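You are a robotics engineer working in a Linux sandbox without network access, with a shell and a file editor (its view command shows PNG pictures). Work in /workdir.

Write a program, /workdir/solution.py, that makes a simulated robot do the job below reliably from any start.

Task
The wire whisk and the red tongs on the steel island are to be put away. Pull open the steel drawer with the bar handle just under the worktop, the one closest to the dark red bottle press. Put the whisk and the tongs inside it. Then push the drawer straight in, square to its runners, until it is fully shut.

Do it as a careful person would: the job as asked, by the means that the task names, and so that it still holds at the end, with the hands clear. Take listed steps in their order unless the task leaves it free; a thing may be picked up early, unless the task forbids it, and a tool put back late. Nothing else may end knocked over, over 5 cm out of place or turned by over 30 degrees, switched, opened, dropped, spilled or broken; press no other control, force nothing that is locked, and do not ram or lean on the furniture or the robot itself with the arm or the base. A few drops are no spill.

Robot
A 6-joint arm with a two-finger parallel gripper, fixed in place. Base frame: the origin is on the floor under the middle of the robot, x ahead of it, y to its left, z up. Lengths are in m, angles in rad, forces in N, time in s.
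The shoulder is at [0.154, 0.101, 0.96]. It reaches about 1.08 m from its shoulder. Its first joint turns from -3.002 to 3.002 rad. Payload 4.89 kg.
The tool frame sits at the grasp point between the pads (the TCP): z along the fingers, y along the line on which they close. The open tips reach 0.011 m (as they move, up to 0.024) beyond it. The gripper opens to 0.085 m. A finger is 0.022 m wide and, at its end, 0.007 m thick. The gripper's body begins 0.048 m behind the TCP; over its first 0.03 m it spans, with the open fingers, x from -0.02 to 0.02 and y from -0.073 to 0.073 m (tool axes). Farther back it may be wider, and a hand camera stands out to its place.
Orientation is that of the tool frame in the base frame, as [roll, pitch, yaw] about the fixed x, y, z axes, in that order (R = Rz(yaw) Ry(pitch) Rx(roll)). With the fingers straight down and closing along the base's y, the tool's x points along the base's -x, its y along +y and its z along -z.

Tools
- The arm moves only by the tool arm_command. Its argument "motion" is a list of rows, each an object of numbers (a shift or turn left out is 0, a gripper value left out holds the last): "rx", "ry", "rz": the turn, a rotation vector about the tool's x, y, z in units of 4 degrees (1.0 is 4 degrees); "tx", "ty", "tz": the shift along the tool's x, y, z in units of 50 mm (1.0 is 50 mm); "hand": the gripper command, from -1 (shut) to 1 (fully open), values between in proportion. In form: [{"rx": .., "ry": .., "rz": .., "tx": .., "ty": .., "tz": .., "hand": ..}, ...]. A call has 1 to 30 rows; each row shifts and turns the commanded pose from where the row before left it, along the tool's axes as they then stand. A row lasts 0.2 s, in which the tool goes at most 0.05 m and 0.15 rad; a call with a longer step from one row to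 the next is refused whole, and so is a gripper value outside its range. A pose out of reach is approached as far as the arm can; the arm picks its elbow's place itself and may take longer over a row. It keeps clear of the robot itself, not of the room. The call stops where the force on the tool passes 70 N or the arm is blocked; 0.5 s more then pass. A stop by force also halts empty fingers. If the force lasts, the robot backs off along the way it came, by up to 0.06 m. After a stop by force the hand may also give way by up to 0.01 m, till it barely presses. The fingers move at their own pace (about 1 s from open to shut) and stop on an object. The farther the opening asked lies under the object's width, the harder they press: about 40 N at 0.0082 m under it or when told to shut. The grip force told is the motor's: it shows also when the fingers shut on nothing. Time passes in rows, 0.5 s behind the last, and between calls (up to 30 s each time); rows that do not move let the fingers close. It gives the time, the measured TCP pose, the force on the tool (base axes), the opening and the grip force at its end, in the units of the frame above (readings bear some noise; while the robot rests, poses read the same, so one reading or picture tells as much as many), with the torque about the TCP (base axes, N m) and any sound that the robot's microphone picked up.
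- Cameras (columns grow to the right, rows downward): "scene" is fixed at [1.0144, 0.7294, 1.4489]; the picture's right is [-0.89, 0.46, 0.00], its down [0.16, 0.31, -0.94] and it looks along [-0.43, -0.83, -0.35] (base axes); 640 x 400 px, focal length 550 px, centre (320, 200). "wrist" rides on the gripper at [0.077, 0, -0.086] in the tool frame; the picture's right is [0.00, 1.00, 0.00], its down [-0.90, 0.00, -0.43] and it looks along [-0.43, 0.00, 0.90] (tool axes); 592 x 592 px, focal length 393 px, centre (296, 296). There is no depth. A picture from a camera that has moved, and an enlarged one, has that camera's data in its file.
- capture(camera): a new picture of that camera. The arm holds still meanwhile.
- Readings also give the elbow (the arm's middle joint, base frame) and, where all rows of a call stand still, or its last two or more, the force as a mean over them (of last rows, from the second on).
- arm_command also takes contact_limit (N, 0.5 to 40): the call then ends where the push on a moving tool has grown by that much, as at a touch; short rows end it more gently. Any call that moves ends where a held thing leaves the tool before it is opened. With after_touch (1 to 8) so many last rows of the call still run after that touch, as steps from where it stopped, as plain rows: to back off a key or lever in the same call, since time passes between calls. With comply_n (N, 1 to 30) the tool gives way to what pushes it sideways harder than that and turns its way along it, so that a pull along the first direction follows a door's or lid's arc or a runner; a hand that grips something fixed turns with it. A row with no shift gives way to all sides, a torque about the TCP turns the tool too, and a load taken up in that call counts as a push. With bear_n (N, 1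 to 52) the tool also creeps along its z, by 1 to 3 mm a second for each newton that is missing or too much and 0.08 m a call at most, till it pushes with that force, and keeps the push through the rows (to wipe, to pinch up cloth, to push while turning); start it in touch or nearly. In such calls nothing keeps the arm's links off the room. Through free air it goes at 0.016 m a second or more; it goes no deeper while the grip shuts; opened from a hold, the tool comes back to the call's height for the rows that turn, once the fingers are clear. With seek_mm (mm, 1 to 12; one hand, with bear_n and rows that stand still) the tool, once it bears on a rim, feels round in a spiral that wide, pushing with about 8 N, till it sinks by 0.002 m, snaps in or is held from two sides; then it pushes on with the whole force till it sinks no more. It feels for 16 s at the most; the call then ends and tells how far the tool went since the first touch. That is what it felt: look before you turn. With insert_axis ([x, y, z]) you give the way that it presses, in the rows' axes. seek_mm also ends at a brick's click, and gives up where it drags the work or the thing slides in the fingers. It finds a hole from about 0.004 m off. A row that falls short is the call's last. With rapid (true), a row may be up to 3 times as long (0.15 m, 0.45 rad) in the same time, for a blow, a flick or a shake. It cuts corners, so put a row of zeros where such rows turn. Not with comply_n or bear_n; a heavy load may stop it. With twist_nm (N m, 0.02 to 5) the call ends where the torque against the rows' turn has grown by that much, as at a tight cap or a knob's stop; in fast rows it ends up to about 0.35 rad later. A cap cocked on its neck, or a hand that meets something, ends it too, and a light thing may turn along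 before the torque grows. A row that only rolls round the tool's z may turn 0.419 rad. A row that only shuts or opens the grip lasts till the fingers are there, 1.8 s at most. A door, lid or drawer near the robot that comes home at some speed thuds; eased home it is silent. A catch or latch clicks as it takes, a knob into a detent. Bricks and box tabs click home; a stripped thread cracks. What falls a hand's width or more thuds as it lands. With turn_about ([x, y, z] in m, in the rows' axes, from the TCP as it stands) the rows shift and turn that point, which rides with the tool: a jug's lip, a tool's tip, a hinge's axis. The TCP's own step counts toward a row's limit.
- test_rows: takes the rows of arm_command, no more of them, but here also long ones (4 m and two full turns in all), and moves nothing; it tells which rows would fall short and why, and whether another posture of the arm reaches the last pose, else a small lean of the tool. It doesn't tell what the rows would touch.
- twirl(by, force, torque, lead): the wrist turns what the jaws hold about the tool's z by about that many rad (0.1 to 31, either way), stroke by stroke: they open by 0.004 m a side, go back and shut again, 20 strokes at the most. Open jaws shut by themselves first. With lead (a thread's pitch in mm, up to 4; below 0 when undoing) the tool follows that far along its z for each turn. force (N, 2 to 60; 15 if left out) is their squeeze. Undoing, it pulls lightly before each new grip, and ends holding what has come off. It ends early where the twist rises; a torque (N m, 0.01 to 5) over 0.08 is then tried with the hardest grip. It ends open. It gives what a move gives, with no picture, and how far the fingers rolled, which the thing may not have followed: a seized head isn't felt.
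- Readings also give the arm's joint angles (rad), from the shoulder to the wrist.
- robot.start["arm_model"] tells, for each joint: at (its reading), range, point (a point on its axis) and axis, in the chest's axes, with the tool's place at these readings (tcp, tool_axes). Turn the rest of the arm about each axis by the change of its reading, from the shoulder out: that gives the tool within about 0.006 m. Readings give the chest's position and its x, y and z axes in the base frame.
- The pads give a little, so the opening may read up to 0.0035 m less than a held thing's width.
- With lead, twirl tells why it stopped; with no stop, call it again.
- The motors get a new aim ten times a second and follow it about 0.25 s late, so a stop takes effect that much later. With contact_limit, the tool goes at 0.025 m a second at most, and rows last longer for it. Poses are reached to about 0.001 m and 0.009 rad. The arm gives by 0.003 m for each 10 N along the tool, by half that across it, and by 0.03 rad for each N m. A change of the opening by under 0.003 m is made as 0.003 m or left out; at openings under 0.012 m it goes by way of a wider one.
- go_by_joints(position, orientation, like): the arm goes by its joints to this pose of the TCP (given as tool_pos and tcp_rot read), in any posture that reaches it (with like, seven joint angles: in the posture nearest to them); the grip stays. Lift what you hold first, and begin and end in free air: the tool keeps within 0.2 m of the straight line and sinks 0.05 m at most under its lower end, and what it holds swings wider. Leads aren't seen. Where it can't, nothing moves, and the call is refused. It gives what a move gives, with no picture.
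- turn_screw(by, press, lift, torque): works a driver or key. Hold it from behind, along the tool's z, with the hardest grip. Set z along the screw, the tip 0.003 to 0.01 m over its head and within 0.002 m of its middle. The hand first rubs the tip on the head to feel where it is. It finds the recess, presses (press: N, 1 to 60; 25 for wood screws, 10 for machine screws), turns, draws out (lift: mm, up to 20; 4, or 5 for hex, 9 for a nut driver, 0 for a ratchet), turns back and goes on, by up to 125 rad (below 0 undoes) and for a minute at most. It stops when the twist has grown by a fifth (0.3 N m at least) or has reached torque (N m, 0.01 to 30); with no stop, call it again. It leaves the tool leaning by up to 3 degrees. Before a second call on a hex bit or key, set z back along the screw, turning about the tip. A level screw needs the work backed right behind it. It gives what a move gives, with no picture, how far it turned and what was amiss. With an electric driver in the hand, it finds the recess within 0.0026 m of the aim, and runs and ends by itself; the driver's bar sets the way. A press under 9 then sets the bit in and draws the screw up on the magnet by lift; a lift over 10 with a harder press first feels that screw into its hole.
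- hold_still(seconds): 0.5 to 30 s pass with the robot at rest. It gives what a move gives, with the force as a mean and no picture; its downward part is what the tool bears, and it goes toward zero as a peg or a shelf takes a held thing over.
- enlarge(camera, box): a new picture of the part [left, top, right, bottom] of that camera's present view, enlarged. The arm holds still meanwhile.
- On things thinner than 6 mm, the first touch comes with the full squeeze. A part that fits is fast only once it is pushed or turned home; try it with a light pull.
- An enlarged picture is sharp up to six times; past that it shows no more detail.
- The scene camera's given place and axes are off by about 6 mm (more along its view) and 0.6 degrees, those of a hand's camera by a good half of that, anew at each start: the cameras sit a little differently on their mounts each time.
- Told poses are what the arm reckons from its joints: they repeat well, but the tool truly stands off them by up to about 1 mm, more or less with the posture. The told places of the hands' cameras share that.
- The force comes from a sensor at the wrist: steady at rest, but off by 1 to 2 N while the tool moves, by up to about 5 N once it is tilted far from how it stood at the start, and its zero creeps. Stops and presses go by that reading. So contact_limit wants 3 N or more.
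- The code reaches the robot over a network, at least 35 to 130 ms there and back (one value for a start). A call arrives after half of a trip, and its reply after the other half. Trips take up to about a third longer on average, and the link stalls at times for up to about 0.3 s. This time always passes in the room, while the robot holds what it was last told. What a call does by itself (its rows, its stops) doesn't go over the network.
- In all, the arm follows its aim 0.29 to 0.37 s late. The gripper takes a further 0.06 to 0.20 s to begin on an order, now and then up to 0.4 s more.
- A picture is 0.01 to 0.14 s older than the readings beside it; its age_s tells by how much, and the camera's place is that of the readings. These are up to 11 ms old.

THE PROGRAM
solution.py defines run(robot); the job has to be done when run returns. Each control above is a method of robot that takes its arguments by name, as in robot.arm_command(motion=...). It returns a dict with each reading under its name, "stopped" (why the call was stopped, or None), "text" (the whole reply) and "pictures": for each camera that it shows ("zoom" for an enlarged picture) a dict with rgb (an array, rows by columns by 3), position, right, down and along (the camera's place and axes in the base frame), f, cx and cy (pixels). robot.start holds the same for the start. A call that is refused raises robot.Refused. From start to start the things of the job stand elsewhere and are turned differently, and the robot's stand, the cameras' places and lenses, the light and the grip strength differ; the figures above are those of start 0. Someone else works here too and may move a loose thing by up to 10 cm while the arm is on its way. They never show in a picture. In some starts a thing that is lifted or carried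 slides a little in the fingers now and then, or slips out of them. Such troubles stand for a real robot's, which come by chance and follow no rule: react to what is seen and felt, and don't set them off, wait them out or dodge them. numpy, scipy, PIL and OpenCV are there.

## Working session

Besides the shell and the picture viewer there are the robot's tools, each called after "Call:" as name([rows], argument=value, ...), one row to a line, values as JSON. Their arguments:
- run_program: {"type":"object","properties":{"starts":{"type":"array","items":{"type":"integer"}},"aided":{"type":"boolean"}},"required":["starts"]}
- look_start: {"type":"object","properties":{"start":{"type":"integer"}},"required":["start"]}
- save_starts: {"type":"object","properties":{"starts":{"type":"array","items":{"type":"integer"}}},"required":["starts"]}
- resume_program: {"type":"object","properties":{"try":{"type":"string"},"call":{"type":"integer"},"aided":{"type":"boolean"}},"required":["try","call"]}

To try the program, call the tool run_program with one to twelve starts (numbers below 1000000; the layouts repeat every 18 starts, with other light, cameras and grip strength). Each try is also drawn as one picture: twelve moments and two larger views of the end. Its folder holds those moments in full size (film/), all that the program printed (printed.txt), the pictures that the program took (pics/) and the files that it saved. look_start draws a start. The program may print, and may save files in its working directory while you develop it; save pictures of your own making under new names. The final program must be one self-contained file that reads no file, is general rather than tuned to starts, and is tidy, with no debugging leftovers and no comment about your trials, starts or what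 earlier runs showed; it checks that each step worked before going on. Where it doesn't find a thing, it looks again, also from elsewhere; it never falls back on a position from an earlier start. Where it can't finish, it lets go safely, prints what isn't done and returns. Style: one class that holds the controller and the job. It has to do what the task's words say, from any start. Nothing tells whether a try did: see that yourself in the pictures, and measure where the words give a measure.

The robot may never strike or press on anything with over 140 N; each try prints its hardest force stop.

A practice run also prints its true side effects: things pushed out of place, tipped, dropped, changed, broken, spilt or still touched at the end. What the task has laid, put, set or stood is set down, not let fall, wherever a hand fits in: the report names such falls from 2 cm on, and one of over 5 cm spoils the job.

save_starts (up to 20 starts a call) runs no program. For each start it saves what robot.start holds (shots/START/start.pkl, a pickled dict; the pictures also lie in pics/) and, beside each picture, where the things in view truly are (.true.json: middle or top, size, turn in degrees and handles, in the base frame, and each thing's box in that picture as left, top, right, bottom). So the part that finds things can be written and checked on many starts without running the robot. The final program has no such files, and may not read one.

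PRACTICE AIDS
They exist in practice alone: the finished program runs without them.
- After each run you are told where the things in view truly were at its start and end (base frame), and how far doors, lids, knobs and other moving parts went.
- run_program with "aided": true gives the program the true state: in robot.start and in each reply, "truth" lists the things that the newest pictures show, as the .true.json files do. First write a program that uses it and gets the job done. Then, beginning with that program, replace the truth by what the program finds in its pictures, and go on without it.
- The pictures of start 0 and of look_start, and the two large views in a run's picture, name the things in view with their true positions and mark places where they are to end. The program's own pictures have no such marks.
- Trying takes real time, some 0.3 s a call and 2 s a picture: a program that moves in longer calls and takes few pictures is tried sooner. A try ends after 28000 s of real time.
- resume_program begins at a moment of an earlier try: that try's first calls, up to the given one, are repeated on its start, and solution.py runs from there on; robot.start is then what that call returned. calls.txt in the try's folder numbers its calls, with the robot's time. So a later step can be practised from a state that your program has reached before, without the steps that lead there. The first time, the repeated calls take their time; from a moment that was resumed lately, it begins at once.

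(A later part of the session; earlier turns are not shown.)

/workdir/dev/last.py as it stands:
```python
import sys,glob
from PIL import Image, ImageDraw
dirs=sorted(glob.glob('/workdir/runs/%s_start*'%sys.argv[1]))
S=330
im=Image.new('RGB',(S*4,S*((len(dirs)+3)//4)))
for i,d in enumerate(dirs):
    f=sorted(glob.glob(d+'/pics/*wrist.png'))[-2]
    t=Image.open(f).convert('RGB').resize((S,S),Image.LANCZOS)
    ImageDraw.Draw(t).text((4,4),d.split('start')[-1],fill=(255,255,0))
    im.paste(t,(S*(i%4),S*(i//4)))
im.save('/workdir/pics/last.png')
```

Call:
run_program(starts=[1336,1337,1338,1339,1340,1341,1342,1343,1344,1345,1346,1347])

```text
start 1336: the program ran to its end; ended at 183 s after 80 calls; force stops 0; side effects: none; picture: runs/037_start1336/film.png
truly, at the start (base frame, m): crown cap drawer middle [0.55, -0.598, 0.736], slid to 0.0 (shut 0.0, open 0.32); whisk middle [0.6, -0.6, 0.927], turned 90.0 degrees; tongs middle [0.484, -0.564, 0.915], turned 90.0 degrees
truly, at the end (base frame, m): crown cap drawer middle [0.55, -0.598, 0.736], slid to 0.0 (shut 0.0, open 0.32); tongs middle [0.561, -0.666, 0.714], turned 0.0 degrees
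truly, parts that move: crown cap drawer slides from 0 (shut) to 320 (open) mm: 0 at the start, 0 to 320 on the way, 0 at the end; capper lever turns from 100 (shut) to -4 (open) degrees: 100 at the start, 100 to 100 on the way, 100 at the end
Done: the whisk and the tongs are in the drawer, and it is shut.

start 1337: the program ran to its end; ended at 185 s after 80 calls; force stops 0; side effects: none; picture: runs/037_start1337/film.png
truly, at the start (base frame, m): crown cap drawer middle [0.812, -0.105, 0.736], slid to 0.0 (shut 0.0, open 0.32); whisk middle [0.851, -0.076, 0.927], turned 127.0 degrees; tongs middle [0.792, -0.162, 0.915], turned 135.0 degrees; glass juice bottle middle [0.601, -0.361, 1.01], turned -135.0 degrees; glass juice bottle middle [0.53, -0.431, 1.01], turned -135.0 degrees; crown cap middle [0.474, -0.332, 0.902], turned 135.0 degrees; crown cap middle [0.523, -0.283, 0.902], turned 135.0 degrees; capper lever middle [0.775, -0.28, 1.298], turned to 100.0 degrees (shut 100.0, open -4.0)
truly, at the end (base frame, m): crown cap drawer middle [0.812, -0.105, 0.736], slid to 0.0 (shut 0.0, open 0.32); tongs middle [0.866, -0.145, 0.714], turned 46.0 degrees
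truly, parts that move: crown cap drawer slides from 0 (shut) to 320 (open) mm: 0 at the start, 0 to 320 on the way, 0 at the end; capper lever turns from 100 (shut) to -4 (open) degrees: 100 at the start, 100 to 100 on the way, 100 at the end
Done: the whisk and the tongs are in the drawer, and it is shut.

start 1338: the program ran to its end; ended at 187 s after 80 calls; force stops 0; side effects: none; picture: runs/037_start1338/film.png
truly, at the start (base frame, m): crown cap drawer middle [0.55, -0.598, 0.736], slid to 0.0 (shut 0.0, open 0.32); whisk middle [0.605, -0.576, 0.927], turned -90.0 degrees; tongs middle [0.496, -0.625, 0.915], turned 90.0 degrees
truly, at the end (base frame, m): crown cap drawer middle [0.55, -0.598, 0.736], slid to 0.0 (shut 0.0, open 0.32); whisk middle [0.55, -0.764, 0.726], turned -7.0 degrees; tongs middle [0.56, -0.663, 0.714], turned 0.0 degrees
truly, parts that move: crown cap drawer slides from 0 (shut) to 320 (open) mm: 0 at the start, 0 to 320 on the way, 0 at the end; capper lever turns from 100 (shut) to -4 (open) degrees: 100 at the start, 100 to 100 on the way, 100 at the end
Done: the whisk and the tongs are in the drawer, and it is shut.

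start 1339: the program ran to its end; ended at 215 s after 90 calls; force stops 0; side effects: none; picture: runs/037_start1339/film.png
truly, at the start (base frame, m): crown cap drawer middle [0.741, -0.105, 0.736], slid to 0.0 (shut 0.0, open 0.32); whisk middle [0.778, -0.071, 0.927], turned 135.0 degrees; tongs middle [0.582, -0.155, 0.917], turned -139.0 degrees; glass juice bottle middle [0.53, -0.361, 1.01], turned -135.0 degrees; glass juice bottle middle [0.46, -0.431, 1.01], turned -135.0 degrees; capper lever middle [0.704, -0.28, 1.298], turned to 100.0 degrees (shut 100.0, open -4.0); crown cap middle [0.453, -0.283, 0.902], turned 135.0 degrees; crown cap middle [0.403, -0.332, 0.902], turned 135.0 degrees
truly, at the end (base frame, m): crown cap drawer middle [0.741, -0.105, 0.736], slid to 0.0 (shut 0.0, open 0.32); tongs middle [0.809, -0.183, 0.714], turned -134.0 degrees
truly, parts that move: crown cap drawer slides from 0 (shut) to 320 (open) mm: 0 at the start, 0 to 320 on the way, 0 at the end; capper lever turns from 100 (shut) to -4 (open) degrees: 100 at the start, 100 to 100 on the way, 100 at the end; cane syrup pump slides from 0 (shut) to 13 (open) mm: -0 at the start, -0 to -0 on the way, -0 at the end
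Trouble: a close look does not show the whisk in the same place.
Done: the whisk and the tongs are in the drawer, and it is shut.

start 1340: the program ran to its end; ended at 192 s after 80 calls; force stops 0; side effects: none; picture: runs/037_start1340/film.png
truly, at the start (base frame, m): crown cap drawer middle [0.741, -0.105, 0.736], slid to 0.0 (shut 0.0, open 0.32); whisk middle [0.762, -0.069, 0.927], turned 137.0 degrees; tongs middle [0.722, -0.162, 0.915], turned 135.0 degrees; glass juice bottle middle [0.46, -0.431, 1.01], turned -135.0 degrees; glass juice bottle middle [0.53, -0.361, 1.01], turned -135.0 degrees; crown cap middle [0.403, -0.332, 0.902], turned 135.0 degrees; crown cap middle [0.453, -0.283, 0.902], turned 135.0 degrees; capper lever middle [0.704, -0.28, 1.298], turned to 100.0 degrees (shut 100.0, open -4.0)
truly, at the end (base frame, m): crown cap drawer middle [0.741, -0.105, 0.736], slid to 0.0 (shut 0.0, open 0.32); tongs middle [0.792, -0.145, 0.714], turned 45.0 degrees
truly, parts that move: crown cap drawer slides from 0 (shut) to 320 (open) mm: 0 at the start, 0 to 320 on the way, 0 at the end; capper lever turns from 100 (shut) to -4 (open) degrees: 100 at the start, 100 to 100 on the way, 100 at the end
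Done: the whisk and the tongs are in the drawer, and it is shut.

start 1341: the program ran to its end; ended at 210 s after 81 calls; force stops 0; side effects: none; picture: runs/037_start1341/film.png
truly, at the start (base frame, m): crown cap drawer middle [0.777, 0.001, 0.736], slid to 0.0 (shut 0.0, open 0.32); whisk middle [0.813, 0.035, 0.927], turned 135.0 degrees; tongs middle [0.742, -0.182, 0.917], turned 45.0 degrees; sugar cane length middle [0.88, 0.089, 0.912], turned -131.0 degrees; crown cap middle [0.488, -0.177, 0.902], turned 135.0 degrees; sugar cane length middle [0.916, 0.124, 0.912], turned -133.0 degrees; sugar cane length middle [0.951, 0.159, 0.912], turned -135.0 degrees
truly, at the end (base frame, m): crown cap drawer middle [0.777, 0.001, 0.736], slid to -0.0 (shut 0.0, open 0.32); tongs middle [0.834, -0.044, 0.714], turned 42.0 degrees
truly, parts that move: crown cap drawer slides from 0 (shut) to 320 (open) mm: 0 at the start, 0 to 320 on the way, -0 at the end; capper lever turns from 100 (shut) to -4 (open) degrees: 100 at the start, 100 to 100 on the way, 100 at the end
Done: the whisk and the tongs are in the drawer, and it is shut.

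start 1342: the program ran to its end; ended at 243 s after 104 calls; force stops 0; side effects: none; picture: runs/037_start1342/film.png
truly, at the start (base frame, m): crown cap drawer middle [0.741, -0.105, 0.736], slid to 0.0 (shut 0.0, open 0.32); whisk middle [0.764, -0.073, 0.927], turned 138.0 degrees; tongs middle [0.71, -0.173, 0.916], turned -36.0 degrees
truly, at the end (base frame, m): crown cap drawer middle [0.741, -0.105, 0.736], slid to -0.0 (shut 0.0, open 0.32); tongs middle [0.795, -0.149, 0.714], turned 45.0 degrees
truly, parts that move: crown cap drawer slides from 0 (shut) to 320 (open) mm: 0 at the start, 0 to 320 on the way, -0 at the end; capper lever turns from 100 (shut) to -4 (open) degrees: 100 at the start, 100 to 100 on the way, 100 at the end
Trouble: a close look does not show the whisk in the same place.
Trouble: the whisk slipped from the fingers.
Done: the whisk and the tongs are in the drawer, and it is shut.

start 1343: the program ran to its end; ended at 190 s after 80 calls; force stops 0; side effects: none; picture: runs/037_start1343/film.png
truly, at the start (base frame, m): crown cap drawer middle [0.649, 0.55, 0.736], slid to 0.0 (shut 0.0, open 0.32); whisk middle [0.65, 0.6, 0.927], turned 180.0 degrees; tongs middle [0.603, 0.527, 0.912], turned 4.0 degrees; crown cap middle [0.57, 0.22, 0.902], turned 180.0 degrees; capper lever middle [0.746, 0.4, 1.298], turned to 100.0 degrees (shut 100.0, open -4.0)
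truly, at the end (base frame, m): crown cap drawer middle [0.649, 0.55, 0.736], slid to 0.0 (shut 0.0, open 0.32); whisk middle [0.804, 0.534, 0.726], turned 90.0 degrees; tongs middle [0.711, 0.561, 0.714], turned 90.0 degrees
truly, parts that move: crown cap drawer slides from 0 (shut) to 320 (open) mm: 0 at the start, 0 to 320 on the way, 0 at the end; capper lever turns from 100 (shut) to -4 (open) degrees: 100 at the start, 100 to 100 on the way, 100 at the end
Done: the whisk and the tongs are in the drawer, and it is shut.

start 1344: the program ran to its end; ended at 210 s after 92 calls; force stops 0; side effects: none; picture: runs/037_start1344/film.png
truly, at the start (base frame, m): crown cap drawer middle [0.777, -0.07, 0.736], slid to 0.0 (shut 0.0, open 0.32); whisk middle [0.813, -0.035, 0.927], turned 135.0 degrees; tongs middle [0.76, -0.091, 0.915], turned 134.0 degrees; crown cap middle [0.488, -0.247, 0.902], turned 135.0 degrees
truly, at the end (base frame, m): crown cap drawer middle [0.777, -0.07, 0.736], slid to -0.0 (shut 0.0, open 0.32); whisk middle [0.899, -0.186, 0.726], turned 44.0 degrees; tongs middle [0.829, -0.112, 0.714], turned 45.0 degrees
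truly, parts that move: crown cap drawer slides from 0 (shut) to 320 (open) mm: 0 at the start, 0 to 320 on the way, -0 at the end; capper lever turns from 100 (shut) to -4 (open) degrees: 100 at the start, 100 to 100 on the way, 100 at the end
Trouble: a close look does not show the tongs in the same place.
Done: the whisk and the tongs are in the drawer, and it is shut.

start 1345: the program ran to its end; ended at 186 s after 80 calls; force stops 0; side effects: none; picture: runs/037_start1345/film.png
truly, at the start (base frame, m): crown cap drawer middle [0.812, -0.105, 0.736], slid to 0.0 (shut 0.0, open 0.32); whisk middle [0.849, -0.071, 0.927], turned 135.0 degrees; tongs middle [0.759, -0.101, 0.915], turned 138.0 degrees; glass juice bottle middle [0.601, -0.361, 1.01], turned -135.0 degrees; glass juice bottle middle [0.53, -0.431, 1.01], turned -135.0 degrees; crown cap middle [0.474, -0.332, 0.902], turned 135.0 degrees; crown cap middle [0.523, -0.283, 0.902], turned 135.0 degrees; capper lever middle [0.775, -0.28, 1.298], turned to 100.0 degrees (shut 100.0, open -4.0)
truly, at the end (base frame, m): crown cap drawer middle [0.812, -0.105, 0.736], slid to 0.0 (shut 0.0, open 0.32); tongs middle [0.864, -0.147, 0.714], turned 44.0 degrees
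truly, parts that move: crown cap drawer slides from 0 (shut) to 320 (open) mm: 0 at the start, 0 to 320 on the way, 0 at the end; capper lever turns from 100 (shut) to -4 (open) degrees: 100 at the start, 100 to 100 on the way, 100 at the end
Done: the whisk and the tongs are in the drawer, and it is shut.

start 1346: the program ran to its end; ended at 230 s after 94 calls; force stops 0; side effects: none; picture: runs/037_start1346/film.png
truly, at the start (base frame, m): crown cap drawer middle [0.741, -0.105, 0.736], slid to 0.0 (shut 0.0, open 0.32); whisk middle [0.778, -0.071, 0.927], turned 135.0 degrees; tongs middle [0.705, -0.128, 0.915], turned -34.0 degrees; glass juice bottle middle [0.53, -0.361, 1.01], turned -135.0 degrees; glass juice bottle middle [0.46, -0.431, 1.01], turned -135.0 degrees; crown cap middle [0.453, -0.283, 0.902], turned 135.0 degrees; crown cap middle [0.403, -0.332, 0.902], turned 135.0 degrees; capper lever middle [0.704, -0.28, 1.298], turned to 100.0 degrees (shut 100.0, open -4.0)
truly, at the end (base frame, m): crown cap drawer middle [0.741, -0.105, 0.736], slid to 0.0 (shut 0.0, open 0.32); whisk middle [0.859, -0.213, 0.726], turned 43.0 degrees; tongs middle [0.793, -0.145, 0.714], turned 46.0 degrees
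truly, parts that move: crown cap drawer slides from 0 (shut) to 320 (open) mm: 0 at the start, 0 to 320 on the way, 0 at the end; capper lever turns from 100 (shut) to -4 (open) degrees: 100 at the start, 100 to 100 on the way, 100 at the end
Trouble: the whisk slipped from the fingers.
Done: the whisk and the tongs are in the drawer, and it is shut.

start 1347: the program ran to its end; ended at 188 s after 80 calls; force stops 0; side effects: none; picture: runs/037_start1347/film.png
truly, at the start (base frame, m): crown cap drawer middle [0.599, 0.5, 0.736], slid to 0.0 (shut 0.0, open 0.32); whisk middle [0.609, 0.519, 0.927], turned -2.0 degrees; tongs middle [0.625, 0.445, 0.915], turned 180.0 degrees; glass juice bottle middle [0.63, 0.07, 1.01], turned -90.0 degrees; glass juice bottle middle [0.63, 0.17, 1.01], turned -90.0 degrees; crown cap middle [0.52, 0.1, 0.902], turned 180.0 degrees; crown cap middle [0.52, 0.17, 0.902], turned 180.0 degrees; capper lever middle [0.696, 0.35, 1.298], turned to 100.0 degrees (shut 100.0, open -4.0); funnel middle [0.9, 0.15, 0.962], turned -90.0 degrees
truly, at the end (base frame, m): crown cap drawer middle [0.599, 0.5, 0.736], slid to 0.0 (shut 0.0, open 0.32); whisk middle [0.774, 0.501, 0.726], turned -84.0 degrees; tongs middle [0.666, 0.512, 0.714], turned 90.0 degrees
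truly, parts that move: crown cap drawer slides from 0 (shut) to 320 (open) mm: 0 at the start, 0 to 320 on the way, 0 at the end; capper lever turns from 100 (shut) to -4 (open) degrees: 100 at the start, 100 to 100 on the way, 100 at the end
Done: the whisk and the tongs are in the drawer, and it is shut.
```

```bash
cd /workdir && python3 dev/last.py 036 && cp pics/last.png pics/last36.png && python3 dev/last.py 037 && cp pics/last.png pics/last37.png; cat runs/03[4-7]_start*/printed.txt | sort | uniq -c; for k in slipped "close look" "met something"; do echo "$k: $(grep -l "$k" runs/03[4-7]_start*/printed.txt | sed 's/.*start//; s/\/.*//' | tr '\n' ' ')"; done; cmp dev/main.py solution.py && echo same
```

```text
     48 Done: the whisk and the tongs are in the drawer, and it is shut.
      3 Trouble: a close look does not show the tongs in the same place.
      8 Trouble: a close look does not show the whisk in the same place.
      1 Trouble: the fingers met something on their way down to the tongs.
      1 Trouble: the tongs slipped from the fingers.
      5 Trouble: the whisk slipped from the fingers.
slipped: 316 317 322 1342 1346 
close look: 300 303 312 319 1324 1327 1334 1339 1342 1344 
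met something: 1331 
same
```

View /workdir/pics/last36.png

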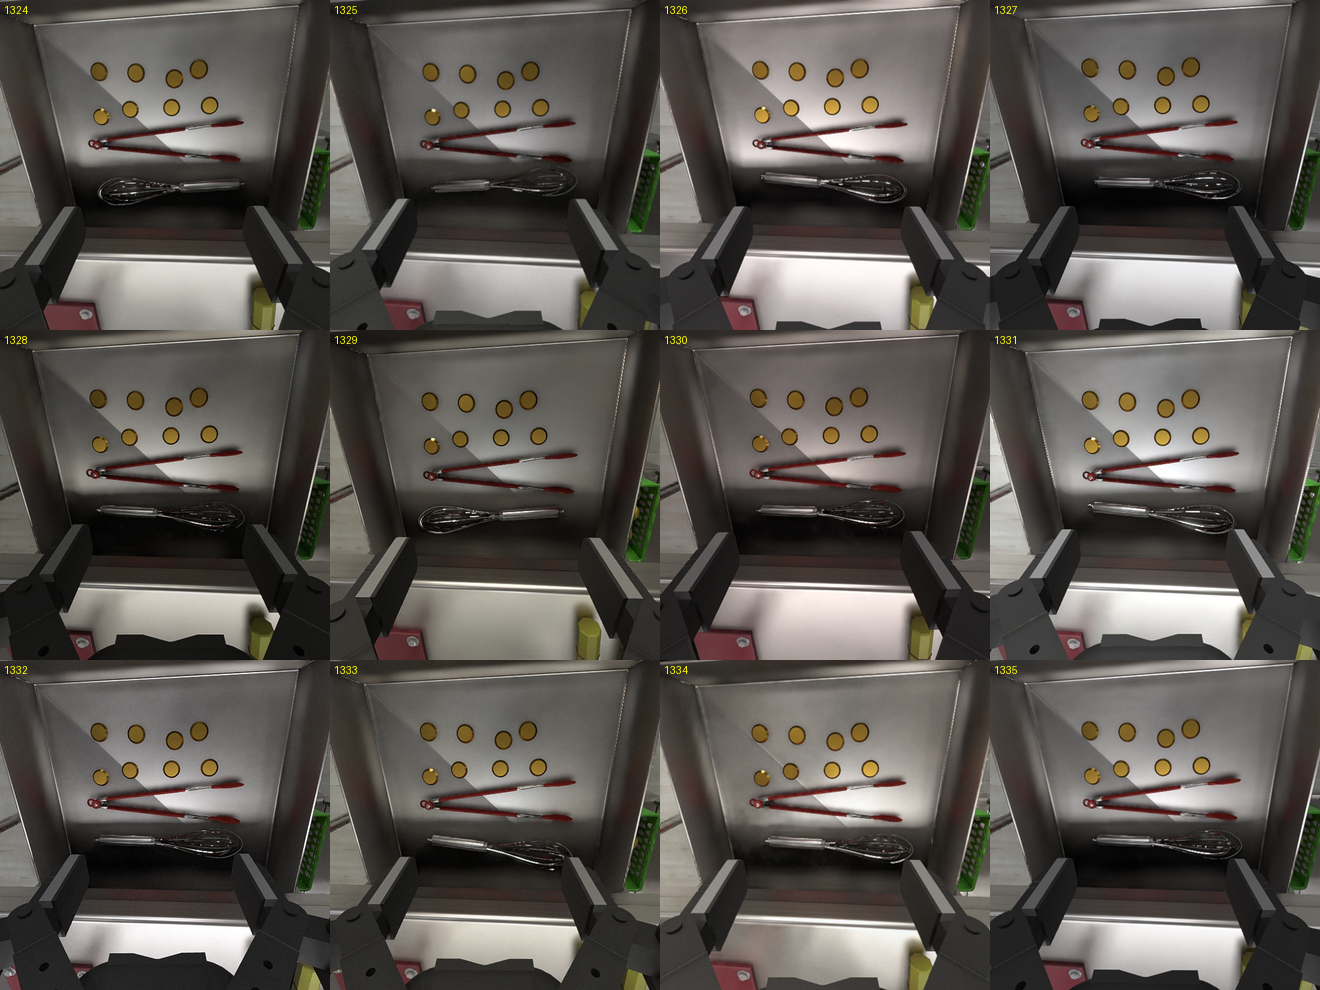

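View /workdir/pics/last37.png

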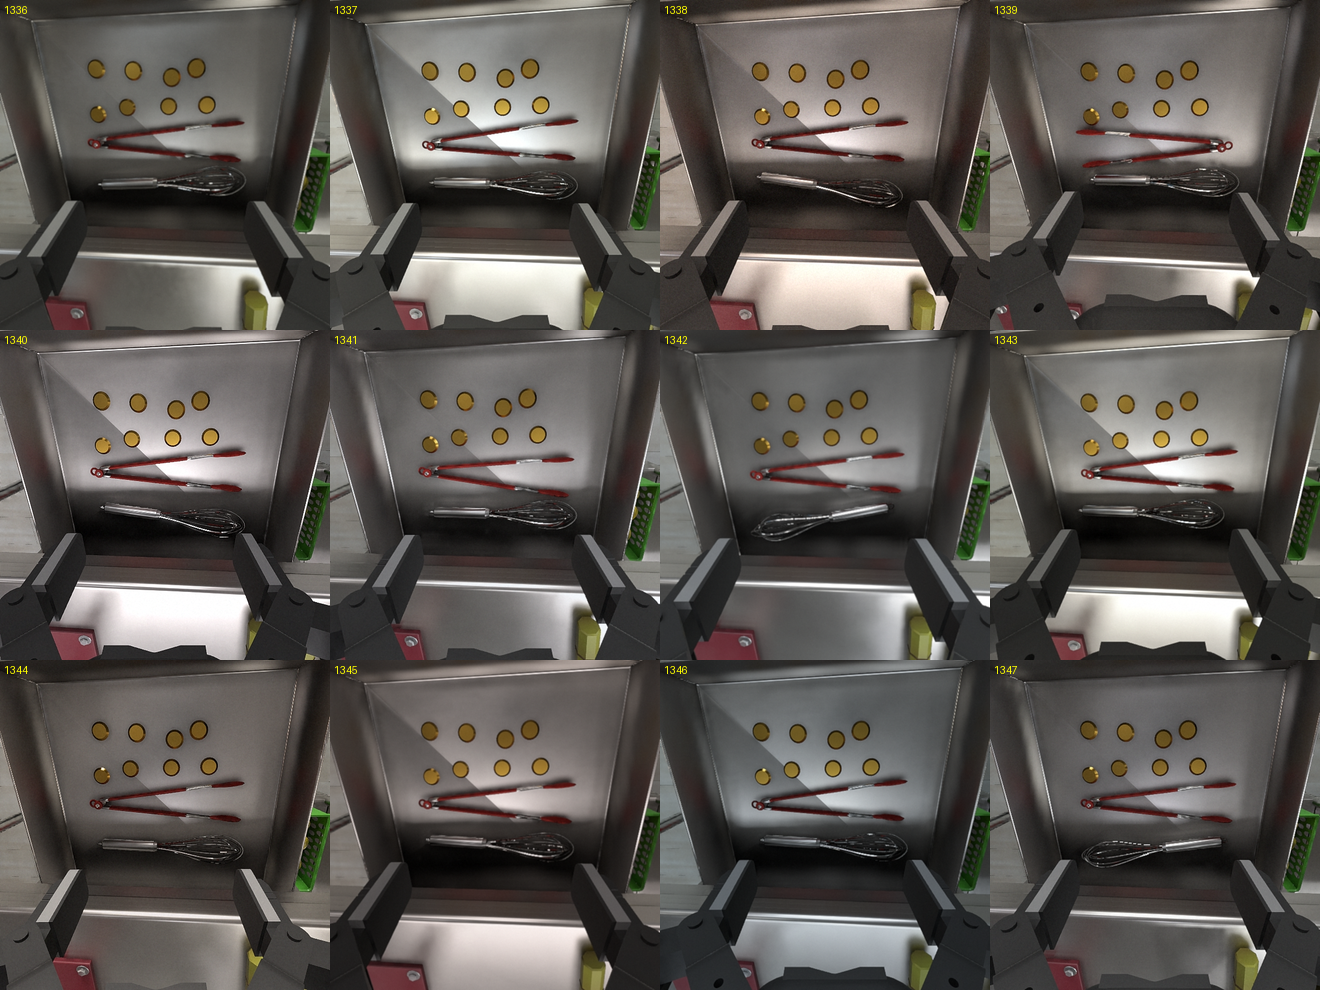

